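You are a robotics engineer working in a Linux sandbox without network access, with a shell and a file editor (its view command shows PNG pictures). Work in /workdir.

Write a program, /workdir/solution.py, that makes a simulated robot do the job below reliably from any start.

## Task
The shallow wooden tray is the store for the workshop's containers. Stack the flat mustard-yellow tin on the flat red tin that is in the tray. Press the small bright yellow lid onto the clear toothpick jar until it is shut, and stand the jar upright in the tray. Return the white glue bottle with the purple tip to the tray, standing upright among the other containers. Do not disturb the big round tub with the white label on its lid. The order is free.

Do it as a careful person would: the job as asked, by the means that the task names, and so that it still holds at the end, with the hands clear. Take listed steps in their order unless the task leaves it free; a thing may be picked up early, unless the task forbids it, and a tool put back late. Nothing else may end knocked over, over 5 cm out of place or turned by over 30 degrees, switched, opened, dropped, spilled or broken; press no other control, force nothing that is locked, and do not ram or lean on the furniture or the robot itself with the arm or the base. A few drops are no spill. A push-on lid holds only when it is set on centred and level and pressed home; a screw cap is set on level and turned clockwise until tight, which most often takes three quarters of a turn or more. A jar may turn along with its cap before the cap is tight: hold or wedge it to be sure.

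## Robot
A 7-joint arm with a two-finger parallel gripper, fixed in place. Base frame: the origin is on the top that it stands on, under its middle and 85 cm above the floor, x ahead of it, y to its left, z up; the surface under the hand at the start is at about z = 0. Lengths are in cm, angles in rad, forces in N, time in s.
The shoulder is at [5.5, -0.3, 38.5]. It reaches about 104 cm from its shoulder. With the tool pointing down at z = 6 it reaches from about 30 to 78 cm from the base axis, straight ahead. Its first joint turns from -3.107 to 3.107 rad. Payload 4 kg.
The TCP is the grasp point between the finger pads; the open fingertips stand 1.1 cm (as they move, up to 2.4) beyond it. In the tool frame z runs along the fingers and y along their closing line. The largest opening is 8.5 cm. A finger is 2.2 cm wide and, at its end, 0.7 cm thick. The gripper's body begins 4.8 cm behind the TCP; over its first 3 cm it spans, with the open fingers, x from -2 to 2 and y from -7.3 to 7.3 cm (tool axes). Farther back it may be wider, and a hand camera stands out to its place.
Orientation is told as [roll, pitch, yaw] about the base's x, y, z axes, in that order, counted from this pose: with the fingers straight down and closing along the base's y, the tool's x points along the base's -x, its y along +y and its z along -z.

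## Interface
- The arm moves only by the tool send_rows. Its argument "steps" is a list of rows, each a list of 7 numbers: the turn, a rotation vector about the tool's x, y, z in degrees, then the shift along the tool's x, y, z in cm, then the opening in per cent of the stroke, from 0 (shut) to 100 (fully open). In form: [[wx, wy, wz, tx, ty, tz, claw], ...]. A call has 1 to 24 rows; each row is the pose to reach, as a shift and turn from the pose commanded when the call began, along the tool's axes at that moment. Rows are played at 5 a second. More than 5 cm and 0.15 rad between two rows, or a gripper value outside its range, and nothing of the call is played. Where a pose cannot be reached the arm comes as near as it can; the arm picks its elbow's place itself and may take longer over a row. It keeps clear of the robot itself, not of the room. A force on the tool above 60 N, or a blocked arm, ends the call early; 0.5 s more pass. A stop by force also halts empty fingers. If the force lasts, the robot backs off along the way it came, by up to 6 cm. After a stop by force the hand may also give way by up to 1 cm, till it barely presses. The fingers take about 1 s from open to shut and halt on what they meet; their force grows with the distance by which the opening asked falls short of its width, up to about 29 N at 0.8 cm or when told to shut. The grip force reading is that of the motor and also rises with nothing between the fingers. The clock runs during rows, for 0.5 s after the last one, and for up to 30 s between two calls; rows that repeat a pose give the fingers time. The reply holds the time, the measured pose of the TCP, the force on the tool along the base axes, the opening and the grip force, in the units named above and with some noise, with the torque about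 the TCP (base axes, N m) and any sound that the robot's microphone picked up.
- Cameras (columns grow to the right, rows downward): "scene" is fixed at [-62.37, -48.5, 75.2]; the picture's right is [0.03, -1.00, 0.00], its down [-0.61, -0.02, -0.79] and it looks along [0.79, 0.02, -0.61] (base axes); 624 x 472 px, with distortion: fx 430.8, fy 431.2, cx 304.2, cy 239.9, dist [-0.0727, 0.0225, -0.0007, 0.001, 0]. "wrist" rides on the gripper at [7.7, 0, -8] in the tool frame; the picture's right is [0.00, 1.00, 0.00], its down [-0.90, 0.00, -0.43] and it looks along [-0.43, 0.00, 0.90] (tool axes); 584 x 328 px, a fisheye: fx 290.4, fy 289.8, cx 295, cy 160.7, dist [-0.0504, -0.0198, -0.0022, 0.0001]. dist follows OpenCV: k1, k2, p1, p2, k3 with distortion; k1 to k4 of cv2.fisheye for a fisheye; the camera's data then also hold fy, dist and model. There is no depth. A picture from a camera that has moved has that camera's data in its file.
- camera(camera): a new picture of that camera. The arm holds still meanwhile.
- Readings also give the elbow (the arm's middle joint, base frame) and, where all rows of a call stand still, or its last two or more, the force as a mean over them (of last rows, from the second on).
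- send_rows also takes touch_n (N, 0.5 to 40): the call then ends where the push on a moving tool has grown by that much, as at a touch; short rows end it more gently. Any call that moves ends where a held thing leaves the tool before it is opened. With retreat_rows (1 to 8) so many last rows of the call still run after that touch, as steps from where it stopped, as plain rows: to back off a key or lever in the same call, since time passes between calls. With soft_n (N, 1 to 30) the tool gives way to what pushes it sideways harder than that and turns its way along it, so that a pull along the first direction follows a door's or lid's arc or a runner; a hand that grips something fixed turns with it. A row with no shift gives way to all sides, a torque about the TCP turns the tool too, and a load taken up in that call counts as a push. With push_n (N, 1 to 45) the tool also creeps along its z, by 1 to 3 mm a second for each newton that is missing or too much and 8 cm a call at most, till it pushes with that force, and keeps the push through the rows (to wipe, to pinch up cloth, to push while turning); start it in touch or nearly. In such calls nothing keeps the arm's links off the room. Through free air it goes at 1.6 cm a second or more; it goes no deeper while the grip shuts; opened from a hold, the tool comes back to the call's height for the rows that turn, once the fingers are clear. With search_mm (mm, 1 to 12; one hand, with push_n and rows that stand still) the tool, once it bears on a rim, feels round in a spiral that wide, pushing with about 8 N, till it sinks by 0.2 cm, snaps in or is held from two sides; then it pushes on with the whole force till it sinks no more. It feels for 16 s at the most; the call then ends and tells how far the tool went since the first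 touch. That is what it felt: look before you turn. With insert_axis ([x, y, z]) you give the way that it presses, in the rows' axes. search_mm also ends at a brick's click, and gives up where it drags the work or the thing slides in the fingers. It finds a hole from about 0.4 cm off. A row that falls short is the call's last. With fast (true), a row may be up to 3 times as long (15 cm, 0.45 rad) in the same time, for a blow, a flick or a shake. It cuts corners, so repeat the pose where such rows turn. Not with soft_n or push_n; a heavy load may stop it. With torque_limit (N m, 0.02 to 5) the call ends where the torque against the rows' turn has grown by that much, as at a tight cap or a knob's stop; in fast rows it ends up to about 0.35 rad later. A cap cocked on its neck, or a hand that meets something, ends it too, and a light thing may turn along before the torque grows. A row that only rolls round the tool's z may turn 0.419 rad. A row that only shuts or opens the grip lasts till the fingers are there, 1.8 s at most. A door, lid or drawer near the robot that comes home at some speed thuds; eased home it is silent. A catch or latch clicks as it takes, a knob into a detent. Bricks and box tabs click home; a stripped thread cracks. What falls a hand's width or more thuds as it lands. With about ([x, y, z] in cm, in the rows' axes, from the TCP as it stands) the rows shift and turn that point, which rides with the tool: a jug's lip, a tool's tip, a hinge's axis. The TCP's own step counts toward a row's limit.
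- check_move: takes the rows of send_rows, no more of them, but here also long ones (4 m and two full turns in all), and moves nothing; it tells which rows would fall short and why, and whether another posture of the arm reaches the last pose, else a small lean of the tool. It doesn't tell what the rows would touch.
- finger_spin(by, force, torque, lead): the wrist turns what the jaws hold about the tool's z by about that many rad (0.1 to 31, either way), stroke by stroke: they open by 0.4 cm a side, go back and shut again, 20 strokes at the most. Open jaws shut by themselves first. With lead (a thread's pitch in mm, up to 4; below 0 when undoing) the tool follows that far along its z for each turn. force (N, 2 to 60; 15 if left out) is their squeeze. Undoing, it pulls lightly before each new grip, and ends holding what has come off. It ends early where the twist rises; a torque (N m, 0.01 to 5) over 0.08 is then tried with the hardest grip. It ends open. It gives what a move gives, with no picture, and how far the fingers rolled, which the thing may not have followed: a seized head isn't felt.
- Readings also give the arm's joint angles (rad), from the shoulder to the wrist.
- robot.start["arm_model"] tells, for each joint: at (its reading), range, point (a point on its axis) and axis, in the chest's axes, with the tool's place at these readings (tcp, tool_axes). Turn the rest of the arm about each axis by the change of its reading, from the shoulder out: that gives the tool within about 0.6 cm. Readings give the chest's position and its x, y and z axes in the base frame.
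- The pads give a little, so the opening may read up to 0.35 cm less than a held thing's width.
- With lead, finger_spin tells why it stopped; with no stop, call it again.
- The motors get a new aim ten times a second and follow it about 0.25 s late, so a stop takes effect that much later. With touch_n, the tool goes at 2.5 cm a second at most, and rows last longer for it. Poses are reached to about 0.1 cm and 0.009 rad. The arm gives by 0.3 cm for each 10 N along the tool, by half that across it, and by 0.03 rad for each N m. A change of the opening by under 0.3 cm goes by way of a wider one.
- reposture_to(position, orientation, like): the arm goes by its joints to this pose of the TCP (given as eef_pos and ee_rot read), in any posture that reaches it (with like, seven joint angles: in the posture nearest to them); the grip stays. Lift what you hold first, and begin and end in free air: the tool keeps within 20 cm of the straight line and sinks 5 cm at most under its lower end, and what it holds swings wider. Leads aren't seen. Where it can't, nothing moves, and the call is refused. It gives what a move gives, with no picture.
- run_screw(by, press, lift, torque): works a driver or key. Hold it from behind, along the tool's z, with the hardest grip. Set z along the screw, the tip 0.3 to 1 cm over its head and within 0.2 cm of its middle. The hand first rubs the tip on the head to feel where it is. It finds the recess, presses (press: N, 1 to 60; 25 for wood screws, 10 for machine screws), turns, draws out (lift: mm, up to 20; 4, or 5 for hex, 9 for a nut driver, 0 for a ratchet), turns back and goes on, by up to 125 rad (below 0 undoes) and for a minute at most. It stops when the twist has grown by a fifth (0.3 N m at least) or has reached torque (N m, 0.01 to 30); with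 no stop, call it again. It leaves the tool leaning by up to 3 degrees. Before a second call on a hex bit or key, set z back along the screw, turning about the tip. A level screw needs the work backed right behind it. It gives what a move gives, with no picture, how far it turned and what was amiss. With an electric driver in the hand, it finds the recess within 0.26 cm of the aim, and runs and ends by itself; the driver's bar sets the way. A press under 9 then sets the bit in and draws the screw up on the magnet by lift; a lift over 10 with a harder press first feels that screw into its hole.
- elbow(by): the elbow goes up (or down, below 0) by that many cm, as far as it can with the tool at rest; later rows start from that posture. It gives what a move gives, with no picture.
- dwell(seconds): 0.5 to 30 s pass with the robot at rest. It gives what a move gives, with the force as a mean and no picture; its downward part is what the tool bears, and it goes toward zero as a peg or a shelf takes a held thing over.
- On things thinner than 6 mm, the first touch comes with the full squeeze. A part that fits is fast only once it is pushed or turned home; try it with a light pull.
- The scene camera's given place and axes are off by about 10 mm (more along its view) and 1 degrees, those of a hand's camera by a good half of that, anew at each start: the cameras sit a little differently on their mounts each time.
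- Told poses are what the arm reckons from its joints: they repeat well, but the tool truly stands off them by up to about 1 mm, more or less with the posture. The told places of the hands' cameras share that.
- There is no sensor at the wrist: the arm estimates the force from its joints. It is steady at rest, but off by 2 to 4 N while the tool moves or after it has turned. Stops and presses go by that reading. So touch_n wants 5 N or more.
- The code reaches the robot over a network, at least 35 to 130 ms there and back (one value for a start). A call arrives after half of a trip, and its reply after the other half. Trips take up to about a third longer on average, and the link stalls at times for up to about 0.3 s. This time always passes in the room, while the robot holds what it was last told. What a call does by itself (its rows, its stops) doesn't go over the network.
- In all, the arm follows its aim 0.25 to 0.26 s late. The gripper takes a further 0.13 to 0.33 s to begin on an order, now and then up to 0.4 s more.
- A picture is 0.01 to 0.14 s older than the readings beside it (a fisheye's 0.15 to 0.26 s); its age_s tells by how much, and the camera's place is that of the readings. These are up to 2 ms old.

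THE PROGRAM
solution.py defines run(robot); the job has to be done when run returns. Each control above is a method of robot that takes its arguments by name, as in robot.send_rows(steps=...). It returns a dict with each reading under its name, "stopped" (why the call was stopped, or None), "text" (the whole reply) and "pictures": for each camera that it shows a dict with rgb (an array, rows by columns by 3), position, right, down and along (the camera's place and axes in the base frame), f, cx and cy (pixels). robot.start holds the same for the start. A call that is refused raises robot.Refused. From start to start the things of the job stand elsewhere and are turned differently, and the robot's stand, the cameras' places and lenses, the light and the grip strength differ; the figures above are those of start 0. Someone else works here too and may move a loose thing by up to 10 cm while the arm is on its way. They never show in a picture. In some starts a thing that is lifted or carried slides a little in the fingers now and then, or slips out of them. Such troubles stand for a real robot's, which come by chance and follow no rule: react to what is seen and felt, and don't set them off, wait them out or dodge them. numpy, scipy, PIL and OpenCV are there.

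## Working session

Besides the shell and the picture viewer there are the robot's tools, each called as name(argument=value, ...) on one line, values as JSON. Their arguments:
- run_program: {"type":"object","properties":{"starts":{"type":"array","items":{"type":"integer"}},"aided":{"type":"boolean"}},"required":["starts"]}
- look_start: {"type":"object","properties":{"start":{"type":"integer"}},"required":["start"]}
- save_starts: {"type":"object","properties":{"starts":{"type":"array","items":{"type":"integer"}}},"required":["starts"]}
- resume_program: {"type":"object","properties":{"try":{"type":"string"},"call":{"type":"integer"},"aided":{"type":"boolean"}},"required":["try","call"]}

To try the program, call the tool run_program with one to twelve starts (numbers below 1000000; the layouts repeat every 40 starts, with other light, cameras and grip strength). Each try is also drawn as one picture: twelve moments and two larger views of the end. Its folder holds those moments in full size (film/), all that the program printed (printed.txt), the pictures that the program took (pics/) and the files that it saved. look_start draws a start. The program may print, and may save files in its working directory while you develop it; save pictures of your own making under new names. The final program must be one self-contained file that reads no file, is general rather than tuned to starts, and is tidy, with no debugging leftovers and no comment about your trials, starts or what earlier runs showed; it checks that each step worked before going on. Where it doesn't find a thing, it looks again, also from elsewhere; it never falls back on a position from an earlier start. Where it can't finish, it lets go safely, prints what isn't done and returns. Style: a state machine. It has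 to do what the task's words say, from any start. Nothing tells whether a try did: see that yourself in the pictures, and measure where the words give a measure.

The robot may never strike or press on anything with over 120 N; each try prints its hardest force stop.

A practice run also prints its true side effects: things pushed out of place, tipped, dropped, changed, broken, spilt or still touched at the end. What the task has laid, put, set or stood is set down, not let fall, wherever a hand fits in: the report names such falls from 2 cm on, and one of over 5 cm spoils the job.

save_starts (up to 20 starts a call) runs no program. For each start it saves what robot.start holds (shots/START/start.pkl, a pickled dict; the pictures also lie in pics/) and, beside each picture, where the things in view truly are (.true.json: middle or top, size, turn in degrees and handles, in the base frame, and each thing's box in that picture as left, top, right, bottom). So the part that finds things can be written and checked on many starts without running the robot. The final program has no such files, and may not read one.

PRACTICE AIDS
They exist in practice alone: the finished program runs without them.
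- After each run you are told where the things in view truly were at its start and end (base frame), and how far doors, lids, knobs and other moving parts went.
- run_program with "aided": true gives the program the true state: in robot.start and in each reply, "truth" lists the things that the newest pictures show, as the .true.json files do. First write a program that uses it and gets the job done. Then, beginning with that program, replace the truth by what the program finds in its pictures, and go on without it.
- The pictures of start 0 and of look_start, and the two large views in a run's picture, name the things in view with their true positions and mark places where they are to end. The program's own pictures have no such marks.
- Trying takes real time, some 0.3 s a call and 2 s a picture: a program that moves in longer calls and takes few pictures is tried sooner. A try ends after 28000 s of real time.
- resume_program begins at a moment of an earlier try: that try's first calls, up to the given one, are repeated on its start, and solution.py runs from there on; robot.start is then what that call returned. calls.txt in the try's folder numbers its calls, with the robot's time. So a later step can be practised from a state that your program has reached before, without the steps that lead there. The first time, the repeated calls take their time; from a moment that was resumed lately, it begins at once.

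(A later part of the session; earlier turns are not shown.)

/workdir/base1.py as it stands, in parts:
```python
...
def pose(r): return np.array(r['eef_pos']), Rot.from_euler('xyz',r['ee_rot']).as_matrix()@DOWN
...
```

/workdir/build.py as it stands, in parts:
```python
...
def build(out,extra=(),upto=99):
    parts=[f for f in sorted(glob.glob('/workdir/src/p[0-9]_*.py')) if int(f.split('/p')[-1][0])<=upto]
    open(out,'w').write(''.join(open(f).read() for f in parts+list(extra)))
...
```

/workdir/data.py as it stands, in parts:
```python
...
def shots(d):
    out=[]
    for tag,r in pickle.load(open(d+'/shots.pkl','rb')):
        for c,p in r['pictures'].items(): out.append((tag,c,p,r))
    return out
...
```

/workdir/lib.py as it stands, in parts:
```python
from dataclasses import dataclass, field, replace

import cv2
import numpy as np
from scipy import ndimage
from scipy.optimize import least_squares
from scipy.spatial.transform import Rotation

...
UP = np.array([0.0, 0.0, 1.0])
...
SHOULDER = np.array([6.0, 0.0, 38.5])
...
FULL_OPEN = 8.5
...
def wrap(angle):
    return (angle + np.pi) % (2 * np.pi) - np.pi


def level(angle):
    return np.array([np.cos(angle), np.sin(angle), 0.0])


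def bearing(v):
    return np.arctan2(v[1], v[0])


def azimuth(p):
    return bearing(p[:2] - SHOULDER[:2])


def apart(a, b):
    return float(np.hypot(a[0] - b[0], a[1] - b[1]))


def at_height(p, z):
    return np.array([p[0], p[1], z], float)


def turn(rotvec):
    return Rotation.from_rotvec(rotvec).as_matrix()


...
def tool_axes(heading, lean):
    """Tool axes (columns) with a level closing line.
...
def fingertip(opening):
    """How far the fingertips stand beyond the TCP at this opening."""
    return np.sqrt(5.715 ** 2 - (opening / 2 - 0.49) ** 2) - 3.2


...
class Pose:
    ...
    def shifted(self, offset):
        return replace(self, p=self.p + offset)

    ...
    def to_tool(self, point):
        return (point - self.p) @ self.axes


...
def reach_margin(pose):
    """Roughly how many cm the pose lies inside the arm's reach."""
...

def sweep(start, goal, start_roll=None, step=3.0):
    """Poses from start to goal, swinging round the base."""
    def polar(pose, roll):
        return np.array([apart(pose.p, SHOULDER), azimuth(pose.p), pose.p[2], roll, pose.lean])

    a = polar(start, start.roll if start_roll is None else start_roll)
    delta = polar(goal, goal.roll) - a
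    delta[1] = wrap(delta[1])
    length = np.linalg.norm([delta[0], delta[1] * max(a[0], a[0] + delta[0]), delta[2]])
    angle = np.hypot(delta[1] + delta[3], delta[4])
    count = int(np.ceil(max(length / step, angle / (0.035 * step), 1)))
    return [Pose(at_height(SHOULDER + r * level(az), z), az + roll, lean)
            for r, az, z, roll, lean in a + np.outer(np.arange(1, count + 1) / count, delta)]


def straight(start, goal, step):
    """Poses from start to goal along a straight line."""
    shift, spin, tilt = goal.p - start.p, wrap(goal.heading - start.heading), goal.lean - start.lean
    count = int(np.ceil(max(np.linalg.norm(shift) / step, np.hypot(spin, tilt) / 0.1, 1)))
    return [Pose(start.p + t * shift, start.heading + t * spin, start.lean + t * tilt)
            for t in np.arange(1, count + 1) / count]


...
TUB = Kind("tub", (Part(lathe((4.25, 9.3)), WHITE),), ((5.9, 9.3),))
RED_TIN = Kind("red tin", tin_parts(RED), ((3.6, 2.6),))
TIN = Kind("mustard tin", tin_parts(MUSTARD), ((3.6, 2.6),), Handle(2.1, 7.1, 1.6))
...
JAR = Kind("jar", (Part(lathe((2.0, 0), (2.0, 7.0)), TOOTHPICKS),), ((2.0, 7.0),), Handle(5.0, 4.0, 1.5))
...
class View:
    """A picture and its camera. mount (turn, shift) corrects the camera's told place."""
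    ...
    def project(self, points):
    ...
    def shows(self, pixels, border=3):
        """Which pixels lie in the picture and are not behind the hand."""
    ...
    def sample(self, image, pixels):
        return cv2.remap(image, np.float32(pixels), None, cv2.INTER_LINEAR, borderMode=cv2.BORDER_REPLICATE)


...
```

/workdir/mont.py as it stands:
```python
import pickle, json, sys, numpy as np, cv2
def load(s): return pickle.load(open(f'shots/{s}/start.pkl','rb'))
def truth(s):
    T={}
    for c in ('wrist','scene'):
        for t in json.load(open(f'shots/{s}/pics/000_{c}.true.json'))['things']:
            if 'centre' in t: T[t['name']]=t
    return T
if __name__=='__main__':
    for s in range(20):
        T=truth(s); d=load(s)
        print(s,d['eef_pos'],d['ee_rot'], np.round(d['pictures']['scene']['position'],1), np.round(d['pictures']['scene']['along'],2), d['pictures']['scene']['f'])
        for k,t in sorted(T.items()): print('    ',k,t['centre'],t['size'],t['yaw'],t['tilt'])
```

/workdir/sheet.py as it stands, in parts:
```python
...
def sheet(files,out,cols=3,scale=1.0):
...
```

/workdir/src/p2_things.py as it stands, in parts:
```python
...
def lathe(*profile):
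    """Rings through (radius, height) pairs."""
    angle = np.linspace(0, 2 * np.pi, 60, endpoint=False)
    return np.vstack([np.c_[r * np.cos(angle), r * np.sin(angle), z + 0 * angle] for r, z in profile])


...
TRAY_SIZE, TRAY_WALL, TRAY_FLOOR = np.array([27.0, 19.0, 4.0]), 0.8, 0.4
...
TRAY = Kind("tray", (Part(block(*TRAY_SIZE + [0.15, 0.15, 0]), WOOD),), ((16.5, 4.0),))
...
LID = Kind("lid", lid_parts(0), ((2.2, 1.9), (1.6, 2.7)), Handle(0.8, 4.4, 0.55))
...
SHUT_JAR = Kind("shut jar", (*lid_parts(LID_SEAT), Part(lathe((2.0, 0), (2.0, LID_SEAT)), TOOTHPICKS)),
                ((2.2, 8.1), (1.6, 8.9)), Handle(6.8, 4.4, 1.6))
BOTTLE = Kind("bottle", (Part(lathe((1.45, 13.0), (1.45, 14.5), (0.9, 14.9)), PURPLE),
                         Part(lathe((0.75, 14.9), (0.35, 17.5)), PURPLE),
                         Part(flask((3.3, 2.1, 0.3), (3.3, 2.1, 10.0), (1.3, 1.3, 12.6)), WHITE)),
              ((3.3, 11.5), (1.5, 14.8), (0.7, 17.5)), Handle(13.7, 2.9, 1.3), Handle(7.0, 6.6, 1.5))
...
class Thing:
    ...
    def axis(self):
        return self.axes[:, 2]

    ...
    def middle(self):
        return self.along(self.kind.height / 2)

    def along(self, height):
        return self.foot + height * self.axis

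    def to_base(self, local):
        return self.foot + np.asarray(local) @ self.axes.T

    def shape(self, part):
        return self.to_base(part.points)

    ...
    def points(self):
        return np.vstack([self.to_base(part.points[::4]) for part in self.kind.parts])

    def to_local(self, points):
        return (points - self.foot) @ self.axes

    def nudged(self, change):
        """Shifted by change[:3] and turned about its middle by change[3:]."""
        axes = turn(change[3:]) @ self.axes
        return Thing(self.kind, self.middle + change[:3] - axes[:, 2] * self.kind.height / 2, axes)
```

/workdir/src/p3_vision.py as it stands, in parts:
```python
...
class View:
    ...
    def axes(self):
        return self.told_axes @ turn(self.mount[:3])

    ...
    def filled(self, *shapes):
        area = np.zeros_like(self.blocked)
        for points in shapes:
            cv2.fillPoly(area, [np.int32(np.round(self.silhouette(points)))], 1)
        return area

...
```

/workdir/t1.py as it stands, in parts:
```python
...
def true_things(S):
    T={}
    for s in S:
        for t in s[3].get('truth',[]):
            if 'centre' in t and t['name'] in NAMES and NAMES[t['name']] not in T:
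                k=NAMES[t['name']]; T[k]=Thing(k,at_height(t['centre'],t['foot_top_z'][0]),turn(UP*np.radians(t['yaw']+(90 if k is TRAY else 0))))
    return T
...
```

```bash
cd /workdir && cat > src/p4_world.py <<'E'


# ---------------------------------------------------------------------------
# What is known of the room, and how much room the hand has in it
# ---------------------------------------------------------------------------

BASE_RADIUS = 15.5


def hand_boxes(opening):
    """The hand as boxes (x, y and z ranges in the tool frame); the first six make the fingers."""
    tip, gap = fingertip(opening), opening / 2
    finger = [((-1.1, 1.1), (gap, gap + 0.75), (tip - 2.0, tip)),
              ((-1.1, 1.1), (gap, gap + 1.3), (tip - 4.2, tip - 2.0)),
              ((-1.9, 1.9), (gap, gap + 3.1), (tip - 7.0, tip - 4.2))]
    return finger + [(x, (-y[1], -y[0]), z) for x, y, z in finger] + [
        ((-2.0, 2.0), (-6.6, 6.6), (-9.5, -4.8)),
        ((-5.5, 0.0), (-3.0, 3.0), (-12.0, -7.0)),
        ((0.0, 9.7), (-1.8, 1.8), (-11.5, -7.0)),
        ((0.0, 8.5), (-4.7, 4.7), (-17.0, -13.5))]


def box_surface(box, spacing=1.2):
    lines = [np.linspace(low, high, int(np.ceil((high - low) / spacing)) + 1) for low, high in box]
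    grid = np.stack(np.meshgrid(*lines, indexing="ij"), axis=-1)
    inner = np.zeros(grid.shape[:3], bool)
    inner[1:-1, 1:-1, 1:-1] = True
    return grid[~inner]


@lru_cache(maxsize=None)
def hand_points(opening):
    wrist = lathe(*[(4.6, -z) for z in (7.8, 10, 12.5, 15, 18, 22, 26, 31, 36)])[::3]
    return np.vstack([wrist] + [box_surface(box) for box in hand_boxes(opening)])


def placed(poses, local):
    return np.array([pose.to_base(local) for pose in poses])


@dataclass
class World:
    things: dict = field(default_factory=dict)
    walls: list = field(default_factory=list)  # (outward normal, offset)
    bare: np.ndarray = field(default_factory=lambda: np.zeros((0, 3)))  # places well inside the worktop
    litter: np.ndarray = field(default_factory=lambda: np.zeros((0, 3)))  # small bits on the tray's floor

    def note(self, thing):
        self.things[thing.kind] = thing

    def inside_tray(self, points):
        """How far points lie inside the tray's inner walls (below 0: outside them)."""
        over = np.abs(self.things[TRAY].to_local(points)[..., :2]) - TRAY_SIZE[:2] / 2
        outside = np.linalg.norm(np.maximum(over, 0), axis=-1) + np.minimum(over.max(-1), 0)
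        return -outside - TRAY_WALL

    def ground(self, points):
        return TRAY_FLOOR * (self.inside_tray(points) > 0) if TRAY in self.things else 0.0 * points[..., 2]

    def prisms(self, points, skip):
        """For each obstacle: the points' level distance from it, and its top."""
        xy = points[..., :2]
        yield np.linalg.norm(xy, axis=-1) - BASE_RADIUS, 45.0
        for normal, offset in self.walls:
            yield offset - xy @ normal[:2], 200.0
        for kind, thing in self.things.items():
            if kind is TRAY:
                yield np.abs(self.inside_tray(points) + TRAY_WALL / 2) - TRAY_WALL / 2, TRAY_SIZE[2]
            elif kind not in skip:
                yield from thing.prisms(xy)

    def room(self, points, skip=()):
        return least_gap(points, self.prisms(points, skip))

    def lift_needed(self, points, beside, above, skip=()):
        """How far each set of points must rise to pass over whatever is within 'beside' of it."""
        return np.max([np.where(gap < beside, top + above - points[..., 2], -99.0).max(-1)
                       for gap, top in self.prisms(points, skip)], axis=0)

    def floor_gap(self, spots, kind):
        """Level distance between a thing standing at each spot and its neighbours."""
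        return np.min([gap for gap, _ in self.prisms(spots, (kind,))], axis=0) - kind.radius

    def tray_spot(self, kind, later):
        """The roomiest place in the tray that also leaves room for the kinds that come later."""
        x, y = np.meshgrid(*[np.arange(-side / 2, side / 2, 0.4) for side in TRAY_SIZE[:2]])
        spots = self.things[TRAY].to_base(np.c_[x.ravel(), y.ravel(), np.full(x.size, TRAY_FLOOR)])
        spots = spots[self.inside_tray(spots) > 2]

        def gaps(of):
            to_litter = cdist(spots, self.litter).min(1, initial=99.0) - of.radius
            return np.minimum(self.floor_gap(spots, of), to_litter)

        score = gaps(kind)
        for other in later:
            shared = np.minimum(gaps(other), cdist(spots, spots) - kind.radius - other.radius).max(1)
            score = np.minimum(score, shared) + 0.1 * score
        best = np.argmax(score)
        return spots[best] if gaps(kind)[best] > 0 else None

    def free_spots(self, thing, count=8):
        """Places on the worktop with room all round, handy for the arm and not far from the thing."""
        gap = self.floor_gap(self.bare, thing.kind)
        radius = np.linalg.norm(self.bare[:, :2] - SHOULDER[:2], axis=1)
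        cost = (np.linalg.norm(self.bare - thing.middle, axis=1) + 6 * np.maximum(11 - gap, 0)
                + 6 * np.maximum(np.abs(radius - 52) - 14, 0))
        spots = []
        for i in np.argsort(cost):
            if len(spots) < count and gap[i] > 3 and all(apart(self.bare[i], spot) > 6 for spot in spots):
                spots.append(self.bare[i])
        return spots


def least_gap(points, prisms):
    """The least distance from each set of points to upright prisms (below 0: inside one)."""
    gaps = []
    for gap, top in prisms:
        over = points[..., 2] - top
        gaps.append((np.hypot(np.maximum(gap, 0), np.maximum(over, 0)) + np.minimum(np.maximum(gap, over), 0)).min(-1))
    return np.min(gaps, axis=0)


def plan_view(views, points):
    """Each view's brightness at a grid of points; NaN where it doesn't show them."""
    layers = []
    for view in views:
        pixels = view.project(points.reshape(-1, 3))
        layer = view.sample(view.rgb.mean(2), pixels.reshape(*points.shape[:2], 2))
        layer[~view.shows(pixels).reshape(layer.shape)] = np.nan
        layers.append(layer)
    return np.array(layers)


def map_worktop(world, views):
    """Note the extent of the dark worktop round the tray, and the bright wall behind it."""
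    x, y = np.meshgrid(*2 * [np.arange(-60.0, 60.5)])
    grid, distance = world.things[TRAY].foot + np.stack([x, y, 0 * x], axis=-1), np.hypot(x, y)
    layers = plan_view(views, grid)
    layers /= np.nanpercentile(layers[:, distance < 30], 25, axis=1)[:, None, None]
    light = np.fmin.reduce(layers)
    seen = np.isfinite(light) & (distance < 55)

    steps = []
    for angle in np.radians(np.arange(0, 360, 1.5)):
        band = np.round(x[seen] * np.cos(angle) + y[seen] * np.sin(angle)).astype(int) + 60
        profile = np.bincount(band, light[seen], 121) / (np.bincount(band, minlength=121) + 10)
        rise = np.convolve(profile, [1] * 4 + [-1] * 4, "same")[77:110] / 4
        steps.append((rise.max(), angle, 16.5 + np.argmax(rise)))
    rise, angle, offset = max(steps)
    if rise > 1.0:
        world.walls = [(level(angle), offset + level(angle) @ world.things[TRAY].foot - 1.0)]

    dark = ndimage.binary_fill_holes(np.isfinite(light) & (np.nan_to_num(light) < 1.9) | (world.inside_tray(grid) > -4))
    regions, _ = ndimage.label(ndimage.distance_transform_edt(dark) > 8)
    world.bare = grid[(regions == regions[60, 60]) & (regions > 0) & (x % 2 == 0) & (y % 2 == 0)]


def map_litter(world, views):
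    """Note small dark bits that lie on the tray's floor, so that nothing is stood on them."""
    x, y = np.meshgrid(*[np.arange(-side / 2, side / 2, 0.1) for side in TRAY_SIZE[:2]])
    grid = world.things[TRAY].to_base(np.stack([x, y, TRAY_FLOOR + 0.2 + 0 * x], axis=-1))
    shade = np.full((len(views), *x.shape), np.nan)
    for i, layer in enumerate(plan_view(views, grid)):
        surround = cv2.morphologyEx(np.nan_to_num(layer), cv2.MORPH_CLOSE, np.ones((13, 13)))
        shade[i] = layer / np.maximum(surround, 1e-3)
    dark = (np.sum(shade < 0.82, axis=0) >= 2) & (world.floor_gap(grid, LID) + LID.radius > 0.3) & (world.inside_tray(grid) > 0)
    regions, _ = ndimage.label(ndimage.binary_dilation(dark, iterations=3))
    small = [i + 1 for i, box in enumerate(ndimage.find_objects(regions))
             if max(side.stop - side.start for side in box) < 26 and np.sum(dark[box]) > 12]
    world.litter = grid[dark & np.isin(regions, small)]
E
python - <<'E'
s=open('/workdir/src/p1_geometry.py').read()
s=s.replace("from dataclasses import dataclass, field, replace\n","from dataclasses import dataclass, field, replace\nfrom enum import Enum, auto\nfrom functools import lru_cache\n")
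s=s.replace("from scipy.spatial.transform","from scipy.spatial.distance import cdist\nfrom scipy.spatial.transform")
open('/workdir/src/p1_geometry.py','w').write(s)
s=open('/workdir/src/p2_things.py').read()
s=s.replace('''    def nudged(self''','''    def prisms(self, xy):
        """Upright cylinders that cover the thing, each as (distance from the places xy, top)."""
        bottom = 0.0
        for radius, top in self.kind.bulk:
            count = 1 if self.upright else 2 + int((top - bottom) / 2)
            for height in np.linspace(top, bottom, count):
                centre = self.along(height)
                yield np.linalg.norm(xy - centre[:2], axis=-1) - radius, centre[2] + radius * np.sin(self.tilt)
            bottom = top

    def nudged(self''')
open('/workdir/src/p2_things.py','w').write(s)
E
cd /workdir && python -c "import build; build.build('lib.py')"
cat > t4.py <<'E'
from t1 import *
import pickle
X=pickle.load(open('v/X.pkl','rb')); ims=[]
for run,x in zip(RUNS,X):
    S=shots(run); T=true_things(S); m=x[:6].copy(); m[3:]-=0
    V=[View(s[2],m) for s in S if s[0] in('survey',)]; R=[View(s[2],m) for s in S if s[0] in('red',)]
    for v in V+R: v.blocked[205:,:200]=1; v.blocked[205:,390:]=1
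    w=World(dict(T)); t0=time.time(); map_worktop(w,V); map_litter(w,V+R)
    tr=T[TRAY]; n,o=w.walls[0]; B=tr.to_local(w.bare); L=tr.to_local(w.litter)
    js=w.tray_spot(SHUT_JAR,[BOTTLE]); w2=World({**T,SHUT_JAR:Thing(SHUT_JAR,js)},litter=w.litter); bs=w2.tray_spot(BOTTLE,[])
    print(run[9:],n@tr.axes,round(o-n@tr.foot,1),B.min(0),B.max(0),{tuple(q) for q in np.round(L[:,:2]/2).astype(int)*2}.__repr__().replace('np.int64',''),tr.to_local(js),tr.to_local(bs),w2.floor_gap(bs[None],BOTTLE),round(time.time()-t0,1))
E
python t4.py
```

```text
start13 [ 1. -0.  0.] 31.5 [-15.56 -52.33   0.  ] [24.04 67.88  0.  ] {((12), (-6)), ((-8), (-4)), ((10), (-6)), ((-12), (6)), ((-10), (-4)), ((12), (-4)), ((-12), (8)), ((12), (-2))} [-0.7 -5.1  0.4] [ 6.1 -3.9  0.4] [1.41] 0.1
start18 [1. 0. 0.] 32.5 [-20. -60.   0.] [24. 60.  0.] {((12), (-6)), ((10), (4)), ((12), (-4)), ((10), (2)), ((12), (-2))} [-0.7 -5.1  0.4] [ 6.5 -3.9  0.4] [1.5] 0.1
start20 [ 1.   -0.03  0.  ] 31.5 [-15.56 -52.33   0.  ] [24.04 67.88  0.  ] {((-12), (0)), ((12), (-6)), ((10), (-6)), ((-12), (-4)), ((-10), (-4)), ((12), (-4)), ((12), (2)), ((-12), (-2)), ((10), (-4)), ((10), (2)), ((12), (-2))} [-0.7 -5.1  0.4] [ 6.1 -3.9  0.4] [1.41] 0.1
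start27 [ 1. -0.  0.] 31.5 [-15.56 -52.33   0.  ] [22.63 66.47  0.  ] {((12), (-6)), ((-12), (-4)), ((12), (-4)), ((-12), (-2)), ((10), (-4))} [-0.7 -5.1  0.4] [ 6.1 -3.9  0.4] [1.41] 0.1
start33 [ 1. -0.  0.] 31.5 [-15.56 -50.91   0.  ] [22.63 65.05  0.  ] {((12), (-6)), ((-8), (-4)), ((10), (-6)), ((-12), (-4)), ((-10), (-4)), ((12), (-4)), ((10), (-4)), ((12), (-2))} [-0.7 -5.1  0.4] [ 6.1 -3.9  0.4] [1.41] 0.1
start38 [1. 0. 0.] 31.5 [-16. -54.   0.] [22. 60.  0.] {((12), (-6)), ((10), (-6)), ((0), (-4)), ((2), (-4)), ((-12), (-8)), ((12), (-2))} [2.1 0.1 0.4] [ 6.9 -4.3  0.4] [1.01] 0.1
start4 [ 1. -0.  0.] 31.5 [-15.56 -52.33   0.  ] [24.04 67.88  0.  ] {((-12), (-6)), ((-10), (-6)), ((12), (-6)), ((-10), (-4)), ((12), (-4)), ((10), (-4)), ((12), (-2))} [-0.7 -5.1  0.4] [ 6.1 -3.9  0.4] [1.41] 0.1
start9 [1. 0. 0.] 31.5 [-16. -60.   0.] [22. 60.  0.] {((-12), (-6)), ((12), (-6)), ((-8), (-4)), ((10), (-6)), ((-12), (6)), ((-12), (-4)), ((-10), (-4)), ((12), (-4)), ((10), (-4)), ((12), (-2))} [-0.7 -5.1  0.4] [ 6.1 -3.9  0.4] [1.41] 0.1
```

```bash
cd /workdir && cat > t5.py <<'E'
from t1 import *
import pickle,warnings; warnings.simplefilter('ignore')
X=pickle.load(open('v/X.pkl','rb')); A=[];B=[]
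for run,x in zip(RUNS,X):
    S=shots(run); T=true_things(S); m=x[:6].copy()
    V=[View(s[2],m) for s in S if s[0] in('survey',)]; R=[View(s[2],m) for s in S if s[0] in('red',)]
    for v in V+R: v.blocked[205:,:200]=1; v.blocked[205:,390:]=1
    x, y = np.meshgrid(*2 * [np.arange(-60.0, 60.5)])
    grid=T[TRAY].to_base(np.stack([x,y,0*x],-1)); L=plan_view(V,grid); L/=np.nanpercentile(L[:,np.hypot(x,y)<30],25,axis=1)[:,None,None]
    l=np.fmin.reduce(L); A.append(cv2.resize(cv2.applyColorMap(np.uint8(np.clip(np.nan_to_num(l)*60,0,255)),cv2.COLORMAP_JET),(360,360),interpolation=0))
    x, y = np.meshgrid(*[np.arange(-side / 2, side / 2, 0.1) for side in TRAY_SIZE[:2]])
    grid = T[TRAY].to_base(np.stack([x, y, TRAY_FLOOR + 0.2 + 0 * x], axis=-1))
    sh=np.array([l/np.maximum(cv2.morphologyEx(np.nan_to_num(l), cv2.MORPH_CLOSE, np.ones((13, 13))),1e-3) for l in plan_view(V+R,grid)])
    s=np.nan_to_num(np.nanmedian(sh,0),nan=1)
    B.append(cv2.resize(cv2.applyColorMap(np.uint8(np.clip((1-s)*800,0,255)),cv2.COLORMAP_JET),(360,253)))
cv2.imwrite('v/sheet.png',np.vstack([np.hstack(A[:4]),np.hstack(A[4:]),np.hstack(B[:4]),np.hstack(B[4:])]))
E
python t5.py
```

```text
(no output)
```

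View /workdir/v/sheet.png

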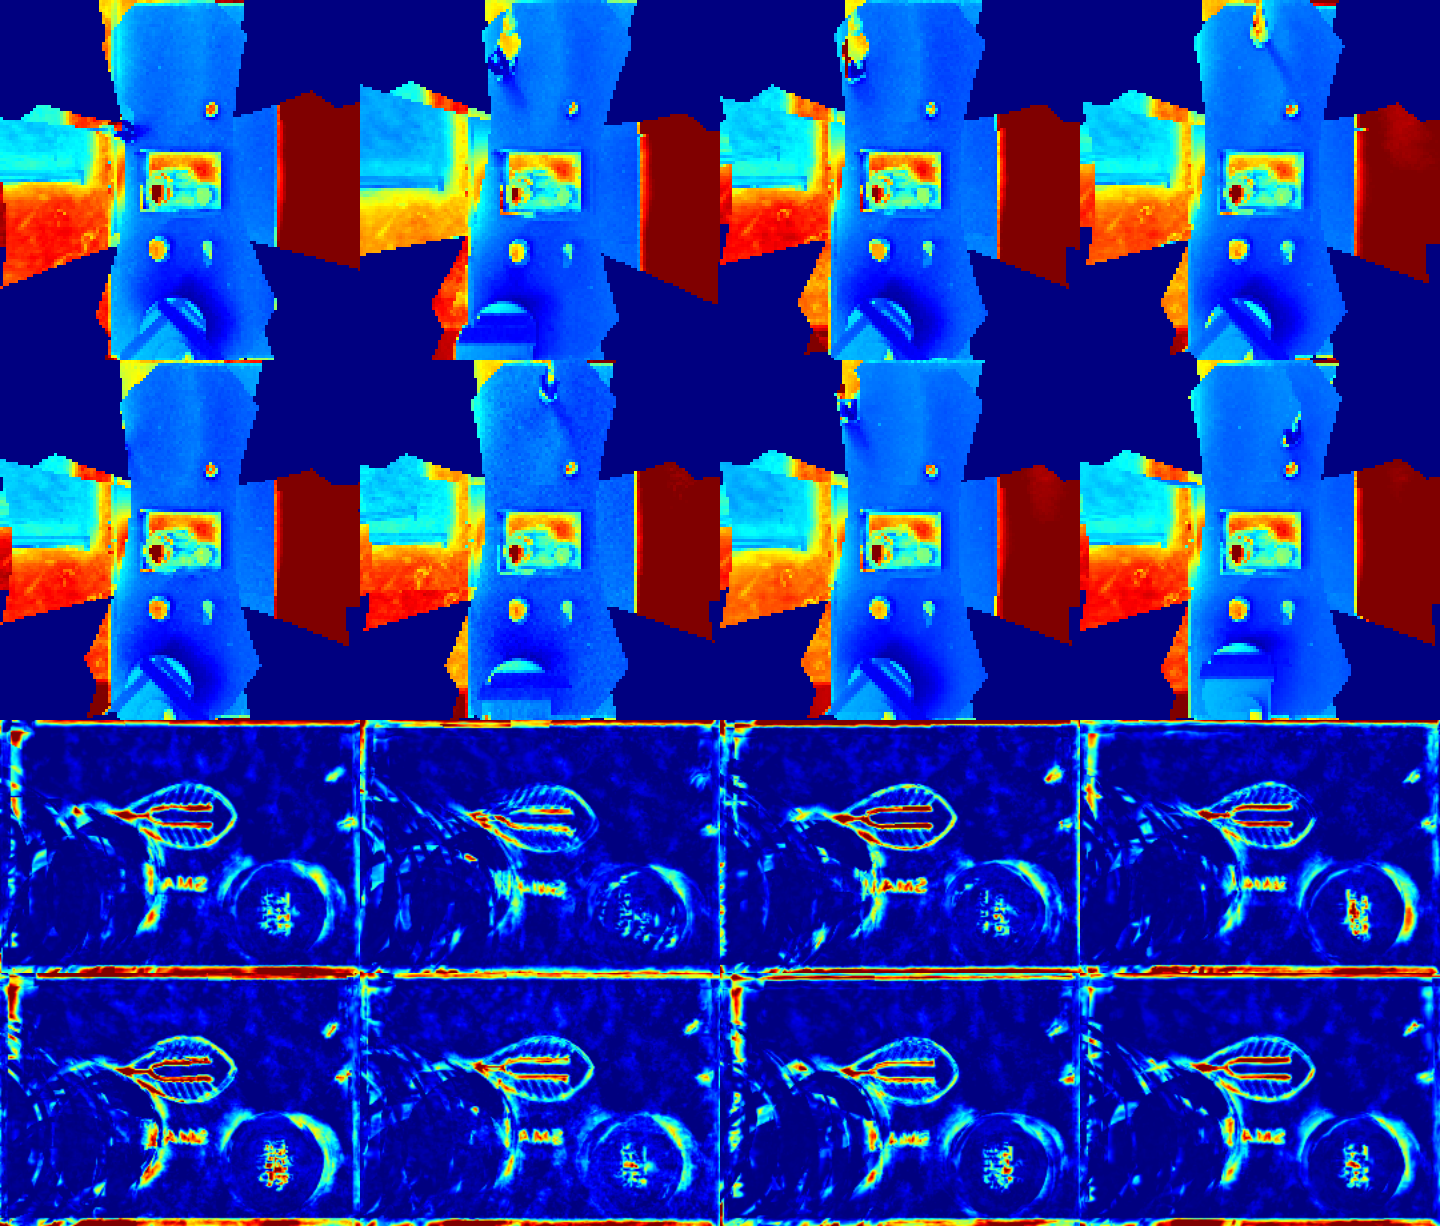

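```bash
cd /workdir && python - <<'E'
s=open('src/p4_world.py').read()
a=s.index("    dark = ndimage.binary_fill_holes(np.isfinite"); b=s.index("def map_litter")
s=s[:a]+'''    regions, _ = ndimage.label((np.nan_to_num(light, nan=9.0) < 1.5) | (world.inside_tray(grid) > -4))
    inland = ndimage.distance_transform_edt(np.pad(regions == regions[60, 60], 1))[1:-1, 1:-1]
    world.bare = grid[(inland > 7) & (x % 2 == 0) & (y % 2 == 0)]


'''+s[b:]
a=s.index("    shade = np.full((len(views)"); b=s.index("    regions, _ = ndimage.label(ndimage.binary_dilation")
s=s[:a]+'''    shade = [layer / cv2.morphologyEx(np.nan_to_num(layer) + 1e-3, cv2.MORPH_CLOSE, np.ones((13, 13)))
             for layer in plan_view(views, grid)]
    dark = (np.ma.median(np.ma.masked_invalid(shade), axis=0).filled(1.0) < 0.89) & (world.inside_tray(grid) > 0)
'''+s[b:]
s=s.replace("to_litter = cdist(spots, self.litter).min(1, initial=99.0) - of.radius\n            return np.minimum(self.floor_gap(spots, of), to_litter)",
"to_litter = cdist(spots, self.litter).min(1, initial=99.0) - of.radius\n            return np.minimum(self.floor_gap(spots, of), np.maximum(to_litter + 0.4, 0.2))")
open('src/p4_world.py','w').write(s)
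E
cat > src/p5_planning.py <<'E'


# ---------------------------------------------------------------------------
# Planning: grips, places to look from, and routes
# ---------------------------------------------------------------------------

ROLLS = np.radians(np.arange(-150, 151, 10))
LEANS = sorted(np.arange(-9, 17) / 10, key=lambda lean: abs(lean - 0.01))
CAMERA_PLACE, CAMERA_SLANT = np.array([7.7, 0.0, -8.0]), 0.445
CRUISE_HEIGHT = 23.0


class Setback(Exception):
    """A step did not go as planned; the text says what was seen or felt."""


def jaw_opening(width):
    """The opening with which the fingers pass a thing of this width."""
    return min(width + 2.2, FULL_OPEN)


def in_tool(thing, pose):
    return Thing(thing.kind, pose.to_tool(thing.foot), pose.axes.T @ thing.axes)


def in_base(held, pose):
    return Thing(held.kind, pose.to_base(held.foot), pose.axes @ held.axes)


def standing_pose(held, foot, heading):
    """The tool pose at which the held thing stands upright on foot."""
    lean = np.arctan2(held.axis[0], -held.axis[2])
    return Pose(foot - tool_axes(heading, lean) @ held.foot, heading, lean)


def roomiest(world, poses, width, rise, skip, roll):
    """Of these poses, the one with the most room that is in reach, also 'rise' higher; and that room."""
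    reach = [min(reach_margin(pose), reach_margin(pose.shifted(rise * UP))) for pose in poses]
    poses, reach = [pose for pose, r in zip(poses, reach) if r > 0], [r for r in reach if r > 0]
    if not poses:
        return None, -1.0
    room = np.minimum(*[world.room(placed(poses, hand_points(opening)), skip) for opening in (width, jaw_opening(width))])
    turning = np.array([0.1 * abs(pose.roll - roll) + 0.1 * abs(pose.roll) for pose in poses])
    best = np.argmax(np.minimum(room, 1.5) + 0.3 * np.minimum(room, 4) + 0.15 * np.minimum(reach, 3) - turning)
    return poses[best], room[best]


def grip_pose(world, thing, handle, heading, lean):
    """The pose that has the handle between the pads and the hand off the ground, or None."""
    pose = Pose(thing.along(handle.height), heading, lean)
    pose = pose.shifted((handle.bite - fingertip(handle.width)) * pose.axes[:, 2])
    points = pose.to_base(hand_points(handle.width))
    rise = max(0.25 + world.ground(thing.middle) - points[:, 2].min(), 0.0)
    return pose.shifted(rise * UP) if rise < 0.6 else None


def hover_rise(thing, pose, opening):
    """How far above a grip pose the fingers are clear of the thing's top."""
    return max(thing.points[:, 2].max() + 1.5 - pose.to_base(hand_points(opening))[:, 2].min(), 2.0)


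def plan_standing(world, held, width, foot, roll, skip=()):
    """The best tool pose for standing the held thing on foot, and the room that the hand has there."""
    poses = [standing_pose(held, foot, azimuth(foot) + r) for r in ROLLS]
    points = poses[0].to_base(hand_points(jaw_opening(width)))
    stood = in_base(held, poses[0])
    if points[:, 2].min() < 0.5 or least_gap(points, stood.prisms(points[:, :2])) < 0.2:
        return None, -1.0
    return roomiest(world, poses, width, hover_rise(stood, poses[0], width), (held.kind, *skip), roll)


@dataclass(frozen=True)
class Move:
    """Take a thing of this kind with this grip, and stand it on foot."""
    kind: Kind
    handle: Handle
    grip: Pose
    foot: np.ndarray
    room: float


def plan_move(world, thing, feet, roll, skip=()):
    """The move with the least lean that has fair room at both ends, else the roomiest; None if there is none."""
    handle = thing.kind.lying_handle if thing.tilt > 0.6 and thing.kind.lying_handle else thing.kind.handle
    headings = azimuth(thing.middle) + ROLLS if thing.tilt < 0.05 else bearing(thing.axis) + np.array([0, np.pi])
    best = None
    for lean in LEANS:
        poses = [pose for pose in (grip_pose(world, thing, handle, heading, lean) for heading in headings) if pose]
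        for choice in [poses] if thing.tilt < 0.05 else [[pose] for pose in poses]:
            rise = hover_rise(thing, choice[0], handle.width) if choice else 0.0
            grip, room = roomiest(world, choice, handle.width, rise, (thing.kind,), roll)
            for foot in feet if room > 0.15 else ():
                least = min(room, plan_standing(world, in_tool(thing, grip), handle.width, foot, grip.roll, skip)[1])
                if least > (best.room + 0.2 if best else 0.15):
                    best = Move(thing.kind, handle, grip, foot, least)
                if least > 0.7:
                    return best
    return best


def view_pose(target, distance, heading, lean, aside=0.12):
    """The tool pose from which the wrist camera sees target, 'aside' rad above the picture's middle."""
    sight = np.array([-np.sin(CAMERA_SLANT - aside), 0.0, np.cos(CAMERA_SLANT - aside)])
    return Pose(target - tool_axes(heading, lean) @ (CAMERA_PLACE + distance * sight), heading, lean)


def plan_view_pose(world, target, distance, heading, opening):
    """A free pose to look at target from, as near to the wished distance and heading as can be."""
    choices = sorted(((abs(spin) + 1.5 * abs(lean) + 0.1 * extra, spin, lean, extra)
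                      for spin in np.radians(np.arange(-180, 180, 20)) for lean in LEANS[:20] for extra in (0, 5, 11)))
    for _, spin, lean, extra in choices:
        pose = view_pose(target, distance + extra, heading + spin, lean)
        if reach_margin(pose) > 0.5:
            points = pose.to_base(hand_points(opening))
            if points[:, 2].min() > 2.5 and world.room(points) > 2.0:
                return pose
    raise Setback("there is no free place to look from")


def course(start, roll, goal, bulge, step):
    """Evenly spaced poses from start to goal, in a line that bows out sideways by bulge."""
    shift, spin = goal.p - start.p, goal.roll - roll
    length = np.linalg.norm(shift[:2]) + 1.2 * abs(bulge)
    swing = abs(spin + wrap(azimuth(goal.p) - azimuth(start.p))) + abs(goal.lean - start.lean)
    share = np.linspace(0, 1, int(max(length / step, swing / 0.08)) + 2)
    bow = bulge * np.sin(np.pi / 2 * np.minimum(1, 3 * np.minimum(share, 1 - share)))
    places = start.p + np.outer(share, shift) + np.outer(bow, level(bearing(shift) + np.pi / 2))
    return [Pose(p, azimuth(p) + roll + t * spin, start.lean + t * (goal.lean - start.lean)) for p, t in zip(places, share)]


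def plan_route(world, start, roll, goal, opening, held=None, skip=()):
    """Poses from start to goal that clear everything: low with a thing in the hand, else well above all."""
    shape = np.vstack([hand_points(opening)] + ([held.points] if held else []))
    skip = (*skip, held.kind) if held else skip
    distance, step = apart(start.p, goal.p), 1.5 if held else 3.0
    best, best_cost = None, np.inf
    for cruise in (0.0,) if held else (CRUISE_HEIGHT, 0.0):
        for bulge in (0, 5, -5, 9, -9, 13, -13, 20, -20) if distance > 12 else (0,):
            poses = course(start, roll, goal, bulge, step)
            points, z = placed(poses, shape), np.array([pose.p[2] for pose in poses])
            need = z + np.maximum(world.lift_needed(points, 1.8, 1.2, skip), 1.3 - points[..., 2].min(-1))
            if held:
                z[1:-1] = np.minimum(z, max(z[0], z[-1]) - 0.6 * step * np.minimum(*ramp(len(z))))[1:-1]
            else:
                z = np.maximum(z, np.minimum(cruise, np.minimum(z[0] + 1.2 * step * ramp(len(z))[0],
                                                                z[-1] + 1.2 * step * ramp(len(z))[1])))
            need = ndimage.maximum_filter1d(need, 3, mode="nearest")
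            steps_apart = np.abs(np.subtract.outer(np.arange(len(z)), np.arange(len(z))))
            z = np.max(np.maximum(z, need) - step * steps_apart, axis=1)
            poses = [replace(pose, p=at_height(pose.p, height)) for pose, height in zip(poses, z)]
            cost = np.sum(1 + 0.4 * (z - z.min() + (points[..., 2].min(-1) - [p.p[2] for p in poses] + z).clip(0)))
            if cost < best_cost and min(reach_margin(pose) for pose in poses[1:]) > min(-0.2, reach_margin(start) - 0.2):
                best, best_cost = poses, cost
                if not held:
                    break
        if best:
            corners = [start] + best + [goal]
            return [pose for a, b in zip(corners, corners[1:]) for pose in straight(a, b, 1.5 * step)]
    raise Setback("there is no clear route")


def ramp(count):
    return np.arange(count), np.arange(count)[::-1]
E
```

```text
(no output)
```

```bash
cd /workdir && python - <<'E'
s=open('src/p5_planning.py').read()
a=s.index("def plan_route")
s=s[:a]+'''def raised(world, poses, shape, step, cruise, skip):
    """The poses at heights that clear everything: at cruise height, or as low as can be without one."""
    points, z = placed(poses, shape), np.array([pose.p[2] for pose in poses])
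    need = z + np.maximum(world.lift_needed(points, skip), 1.3 - points[..., 2].min(-1))
    need = ndimage.maximum_filter1d(need, 3, mode="nearest")
    need[[0, -1]] = np.maximum(need, z)[[0, -1]]
    slope = step * np.abs(np.subtract.outer(np.arange(len(z)), np.arange(len(z))))
    if cruise is not None:
        need = np.max([need, z, np.minimum(cruise, np.minimum(z[0] + 1.2 * slope[0], z[-1] + 1.2 * slope[-1]))], axis=0)
    return [replace(pose, p=at_height(pose.p, height)) for pose, height in zip(poses, np.max(need - slope, axis=1))]


def plan_route(world, start, roll, goal, opening, held=None):
    """Poses from start to goal: well above everything with an empty hand, low and round things with a load."""
    shape = np.vstack([hand_points(opening)] + ([held.points] if held else []))
    step, skip = (1.5, (held.kind,)) if held else (3.0, ())
    bulges = (0, 5, -5, 9, -9, 13, -13, 20, -20) if apart(start.p, goal.p) > 12 else (0,)
    least_reach = min(reach_margin(start), 0.0) - 0.3

    def drop_risk(poses):
        return sum(1 + 0.4 * in_base(held, pose).points[:, 2].min() for pose in poses)

    for cruise in (None,) if held else (CRUISE_HEIGHT, 0.0):
        routes = (raised(world, course(start, roll, goal, bulge, step), shape, step, cruise, skip) for bulge in bulges)
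        routes = (poses for poses in routes if min(reach_margin(pose) for pose in poses[1:]) > least_reach)
        best = min(routes, key=drop_risk, default=None) if held else next(routes, None)
        if best:
            corners = [start] + best + [goal]
            return [pose for a, b in zip(corners, corners[1:]) for pose in straight(a, b, 1.5 * step)]
    raise Setback("there is no clear route")
'''
open('src/p5_planning.py','w').write(s)
s=open('src/p4_world.py').read()
a=s.index("    def lift_needed"); b=s.index("    def floor_gap")
s=s[:a]+'''    def lift_needed(self, points, skip):
        """For each set of points along a way: how far it must rise to pass over what is beside it."""
        lifts = []
        for gap, top in self.prisms(points, skip):
            beside = 1.8 if top < 40 else min(1.8, gap[[0, -1]].min() - 0.1)
            lifts.append(np.where(gap < beside, top + 1.2 - points[..., 2], -99.0).max(-1))
        return np.max(lifts, axis=0)

'''+s[b:]
open('src/p4_world.py','w').write(s)
s=open('src/p1_geometry.py').read()
a=s.index("def sweep"); b=s.index("def straight")
s=s[:a]+s[b:]
open('src/p1_geometry.py','w').write(s)
E
python -c "import build; build.build('lib.py')"
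cat > t6.py <<'E'
from t1 import *
from mont import load,truth
def world_of(s):
    T=truth(s); tb=T['wood filler tub']; Q=turn(np.radians(tb['yaw']+90)*UP); c=at_height(np.array(tb['centre'])+Q@[6.5,-2.5,0],0)
    w=World(); tr=Thing(TRAY,c,Q); w.note(tr)
    for k,p in ((TUB,(-6.5,2.5,.4)),(RED_TIN,(7,4.5,.4)),(TIN,(-7,22,0)),(JAR,(9,22,0)),(LID,(10,-23,0))): w.note(Thing(k,tr.to_base(p)))
    if 'glue bottle' in T: w.note(Thing(BOTTLE,at_height(T['glue bottle']['centre'],0)))
    w.walls=[(Q[:,0],31+Q[:,0]@c)]
    x,y=np.meshgrid(np.arange(-15,25,2.),np.arange(-52,50,2.)); w.bare=tr.to_base(np.c_[x.ravel(),y.ravel(),0*x.ravel()])
    return w
def do(w,k,foot,skip=()):
    m=plan_move(w,w.things[k],[foot],0.,skip)
    if m is None: return f'{k.name[:3]} NONE',None
    held=in_tool(w.things[k],m.grip); p,room=plan_standing(w,held,m.handle.width,m.foot,m.grip.roll,skip)
    try:
        r=plan_route(w,m.grip.shifted(1.5*UP),m.grip.roll,p.shifted(1.2*UP),m.handle.width,held); h=[in_base(held,q).foot[2] for q in r]; rs=f'{len(r)},{np.mean(h):.0f},{max(h):.0f}'
    except Setback: rs='NOROUTE'
    return f'{k.name[:3]} l{m.grip.lean:.1f} r{np.degrees(m.grip.roll):.0f}>{np.degrees(p.roll):.0f} {m.room:.1f} [{rs}]',m
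if __name__=='__main__':
  for s in range(40):
    w=world_of(s); t0=time.time(); o=[]
    o.append(do(w,TIN,w.things[RED_TIN].along(2.6))[0]); w.note(Thing(TIN,w.things[RED_TIN].along(2.6)))
    o.append(do(w,LID,w.things[JAR].along(7.0),(JAR,))[0]); w.note(Thing(SHUT_JAR,w.things.pop(JAR).foot)); del w.things[LID]
    js=w.tray_spot(SHUT_JAR,[BOTTLE]); o.append(do(w,SHUT_JAR,js)[0]); w.note(Thing(SHUT_JAR,js))
    if BOTTLE in w.things: o.append(do(w,BOTTLE,w.tray_spot(BOTTLE,[]))[0]+f' R{apart(w.things[BOTTLE].foot,[0,0]):.0f}')
    print(s,*o,round(time.time()-t0,1),sep='|')
E
python t6.py
```

```text
0|mus l0.0 r0>-40 0.5 [17,4,6]|lid l0.1 r0>0 8.3 [40,4,8]|shu l0.0 r0>30 2.1 [36,3,5]|bot l0.8 r0>0 4.1 [33,3,9] R95|1.9
1|mus l0.1 r130>0 0.3 [30,5,8]|lid l0.0 r0>0 1.8 [40,4,8]|shu l0.0 r0>30 2.0 [36,3,5]|bot l0.2 r0>0 4.3 [26,3,5] R77|1.6
2|mus l0.0 r-10>-30 0.5 [17,4,6]|lid l0.1 r0>0 4.0 [40,4,8]|shu l0.0 r0>30 2.0 [36,3,5]|bot l0.6 r0>0 4.1 [28,3,9] R89|1.7
3|mus l0.1 r130>0 0.3 [30,5,8]|lid l0.0 r0>0 6.6 [40,4,8]|shu l0.0 r0>30 2.0 [36,3,5]|bot l0.6 r0>0 4.1 [32,3,9] R90|1.6
4|mus l0.1 r-140>-40 0.4 [35,3,6]|lid l0.0 r0>0 9.3 [40,4,8]|shu l0.0 r0>30 2.1 [36,3,5]|bot l0.6 r0>0 4.1 [40,2,5] R92|1.6
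5|mus l0.1 r-140>-40 0.4 [35,3,6]|lid l0.0 r0>0 9.3 [40,4,8]|shu l0.0 r0>30 2.1 [36,3,5]|bot l0.0 r0>0 4.5 [36,2,5] R64|1.6
6|mus l0.0 r0>-40 0.5 [17,4,6]|lid l0.1 r0>0 6.2 [40,4,8]|shu l0.0 r0>30 2.1 [36,3,5]|bot l0.4 r0>0 4.1 [26,4,9] R84|1.7
7|mus l0.1 r-140>-40 0.4 [35,3,6]|lid l0.0 r0>0 9.3 [40,4,8]|shu l0.0 r0>30 2.1 [36,3,5]|bot l0.4 r0>0 4.2 [37,2,5] R87|1.6
8|mus l0.0 r0>-40 0.5 [17,4,6]|lid l0.1 r0>0 5.3 [40,4,8]|shu l0.0 r0>30 2.1 [36,3,5]|bot l0.0 r0>0 4.4 [22,4,9] R68|1.7
9|mus l0.1 r130>0 0.3 [30,5,8]|lid l0.0 r40>0 2.0 [40,4,8]|shu l0.0 r0>30 2.0 [36,3,5]|bot l0.3 r0>0 4.2 [25,4,9] R81|1.6
10|mus l0.1 r130>0 0.3 [30,5,8]|lid l0.0 r0>0 6.6 [40,4,8]|shu l0.0 r0>30 2.0 [36,3,5]|bot l0.0 r0>0 4.5 [23,4,9] R62|1.6
11|mus l0.0 r0>-30 0.5 [17,4,6]|lid l0.0 r20>0 3.0 [40,4,8]|shu l0.0 r0>40 2.1 [35,3,5]|bot l0.3 r0>0 4.3 [24,3,5] R85|1.7
12|mus l0.1 r-140>-40 0.4 [35,3,6]|lid l0.0 r0>0 9.3 [40,4,8]|shu l0.0 r0>30 2.1 [36,3,5]|bot l0.3 r0>0 4.2 [34,2,5] R83|1.6
13|mus l0.0 r0>-30 0.5 [17,4,6]|lid l0.0 r0>0 8.9 [40,4,8]|shu l0.0 r0>40 2.1 [35,3,5]|bot l0.0 r0>0 4.5 [36,2,5] R67|1.7
14|mus l0.1 r-140>-40 0.4 [35,3,6]|lid l0.0 r0>0 9.3 [40,4,8]|shu l0.0 r0>30 2.1 [36,3,5]|bot l0.2 r0>0 4.3 [33,2,5] R80|1.6
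15|mus l0.0 r0>-40 0.5 [17,4,6]|lid l0.1 r0>0 7.5 [40,4,8]|shu l0.0 r0>30 2.1 [36,3,5]|bot l0.1 r0>0 4.3 [27,3,9] R75|1.7
16|mus l0.1 r130>0 0.3 [30,5,8]|lid l0.0 r30>0 4.7 [40,4,8]|shu l0.0 r0>30 2.0 [36,3,5]|bot l0.4 r0>0 4.2 [28,3,9] R83|1.6
17|mus l0.0 r-10>-30 0.5 [17,4,6]|lid l0.1 r10>40 2.8 [40,4,8]|shu l0.0 r0>30 2.0 [36,3,5]|bot l0.4 r0>0 4.2 [25,4,9] R84|1.7
18|mus l0.0 r0>-40 0.5 [17,4,6]|lid l0.1 r0>0 8.3 [40,4,8]|shu l0.0 r0>30 2.1 [36,3,5]|bot l0.5 r0>0 4.1 [34,3,9] R86|1.8
19|mus l0.0 r0>-40 0.5 [17,4,6]|lid l0.1 r0>0 1.3 [34,6,8]|shu l0.0 r0>30 2.1 [36,3,5]|bot l0.3 r0>0 4.2 [23,4,9] R83|1.8
20|mus l0.1 r-140>-40 0.4 [35,3,6]|lid l0.0 r0>0 9.3 [40,4,8]|shu l0.0 r0>30 2.1 [36,3,5]|bot l0.4 r0>0 4.2 [36,2,5] R85|1.7
21|mus l0.0 r0>-30 0.5 [17,4,6]|lid l0.0 r0>0 8.9 [40,4,8]|shu l0.0 r0>40 2.1 [35,3,5]|bot l0.2 r0>0 4.4 [32,2,5] R79|1.7
22|mus l0.0 r-10>-30 0.5 [17,4,6]|lid l0.1 r-30>-40 3.8 [40,4,8]|shu l0.0 r0>30 2.0 [36,3,5]|bot l0.5 r0>0 4.1 [27,3,9] R87|1.8
23|mus l0.1 r130>130 0.4 [17,4,6]|lid l0.0 r0>0 9.3 [40,4,8]|shu l0.0 r0>30 2.1 [36,3,5]|bot l0.5 r0>0 4.1 [36,3,9] R85|1.7
24|mus l0.1 r140>140 0.4 [17,4,6]|lid l0.0 r0>0 9.3 [40,4,8]|shu l0.0 r0>30 2.1 [36,3,5]|bot l0.4 r0>0 4.2 [36,2,5] R86|1.7
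25|mus l0.0 r0>-30 0.5 [17,4,6]|lid l0.0 r0>0 8.9 [40,4,8]|shu l0.0 r0>40 2.1 [35,3,5]|bot l0.0 r0>0 4.5 [35,3,9] R73|1.7
26|mus l0.0 r-10>-30 0.5 [17,4,6]|lid l0.1 r-30>-40 3.7 [40,4,8]|shu l0.0 r0>30 2.0 [36,3,5]|bot l0.5 r0>0 4.1 [26,3,9] R87|1.8
27|mus l0.1 r-140>-40 0.4 [35,3,6]|lid l0.0 r0>0 9.3 [40,4,8]|shu l0.0 r0>30 2.1 [36,3,5]|bot l0.8 r0>0 4.1 [37,2,5] R98|1.7
28|mus l0.1 r-140>-40 0.4 [35,3,6]|lid l0.0 r0>0 9.3 [40,4,8]|shu l0.0 r0>30 2.1 [36,3,5]|bot l0.7 r0>0 4.1 [41,2,5] R94|1.7
29|mus l0.1 r-140>-40 0.4 [35,3,6]|lid l0.0 r0>0 9.3 [40,4,8]|shu l0.0 r0>30 2.1 [36,3,5]|bot l0.0 r0>0 4.5 [29,2,5] R71|1.6
30|mus l0.1 r130>0 0.3 [30,5,8]|lid l0.1 r-80>-140 1.0 [42,4,8]|shu l0.0 r0>30 2.0 [36,3,5]|bot l0.2 r0>0 4.3 [24,4,9] R77|1.7
31|mus l0.0 r0>-40 0.5 [17,4,6]|lid l0.1 r0>0 8.3 [40,4,8]|shu l0.0 r0>30 2.1 [36,3,5]|bot l0.0 r0>0 4.4 [31,3,9] R66|1.8
32|mus l0.1 r-140>-40 0.4 [35,3,6]|lid l0.0 r0>0 9.3 [40,4,8]|shu l0.0 r0>30 2.1 [36,3,5]|bot l0.3 r0>0 4.2 [31,2,5] R84|1.8
33|mus l0.1 r-140>-40 0.4 [35,3,6]|lid l0.0 r0>0 9.3 [40,4,8]|shu l0.0 r0>30 2.1 [36,3,5]|bot l0.3 r0>0 4.2 [37,2,5] R82|1.8
34|mus l0.1 r-140>-40 0.4 [35,3,6]|lid l0.0 r0>0 9.3 [40,4,8]|shu l0.0 r0>30 2.1 [36,3,5]|bot l0.0 r0>0 4.5 [31,2,5] R73|1.7
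35|mus l0.0 r-10>-30 0.5 [17,4,6]|lid l0.1 r-50>-50 4.1 [40,4,8]|shu l0.0 r0>30 2.0 [36,3,5]|bot l0.1 r0>0 4.4 [24,4,9] R73|1.8
36|mus l0.0 r-10>-30 0.5 [17,4,6]|lid l0.1 r10>40 0.8 [42,4,8]|shu l0.0 r0>30 2.0 [36,3,5]|bot l0.3 r0>0 4.2 [23,4,9] R81|1.8
37|mus l0.1 r-140>-40 0.4 [35,3,6]|lid l0.0 r0>0 9.3 [40,4,8]|shu l0.0 r0>30 2.1 [36,3,5]|bot l0.3 r0>0 4.2 [36,2,5] R82|1.8
38|mus l0.0 r-10>-30 0.5 [17,4,6]|lid l0.1 r0>0 8.4 [40,4,8]|shu l0.0 r0>30 2.0 [36,3,5]|bot l1.0 r0>0 4.1 [35,3,9] R99|1.9
39|mus l0.0 r0>-40 0.5 [17,4,6]|lid l0.1 r0>0 8.3 [40,4,8]|shu l0.0 r0>30 2.1 [36,3,5]|bot l0.0 r0>0 4.4 [30,4,9] R64|1.9
```

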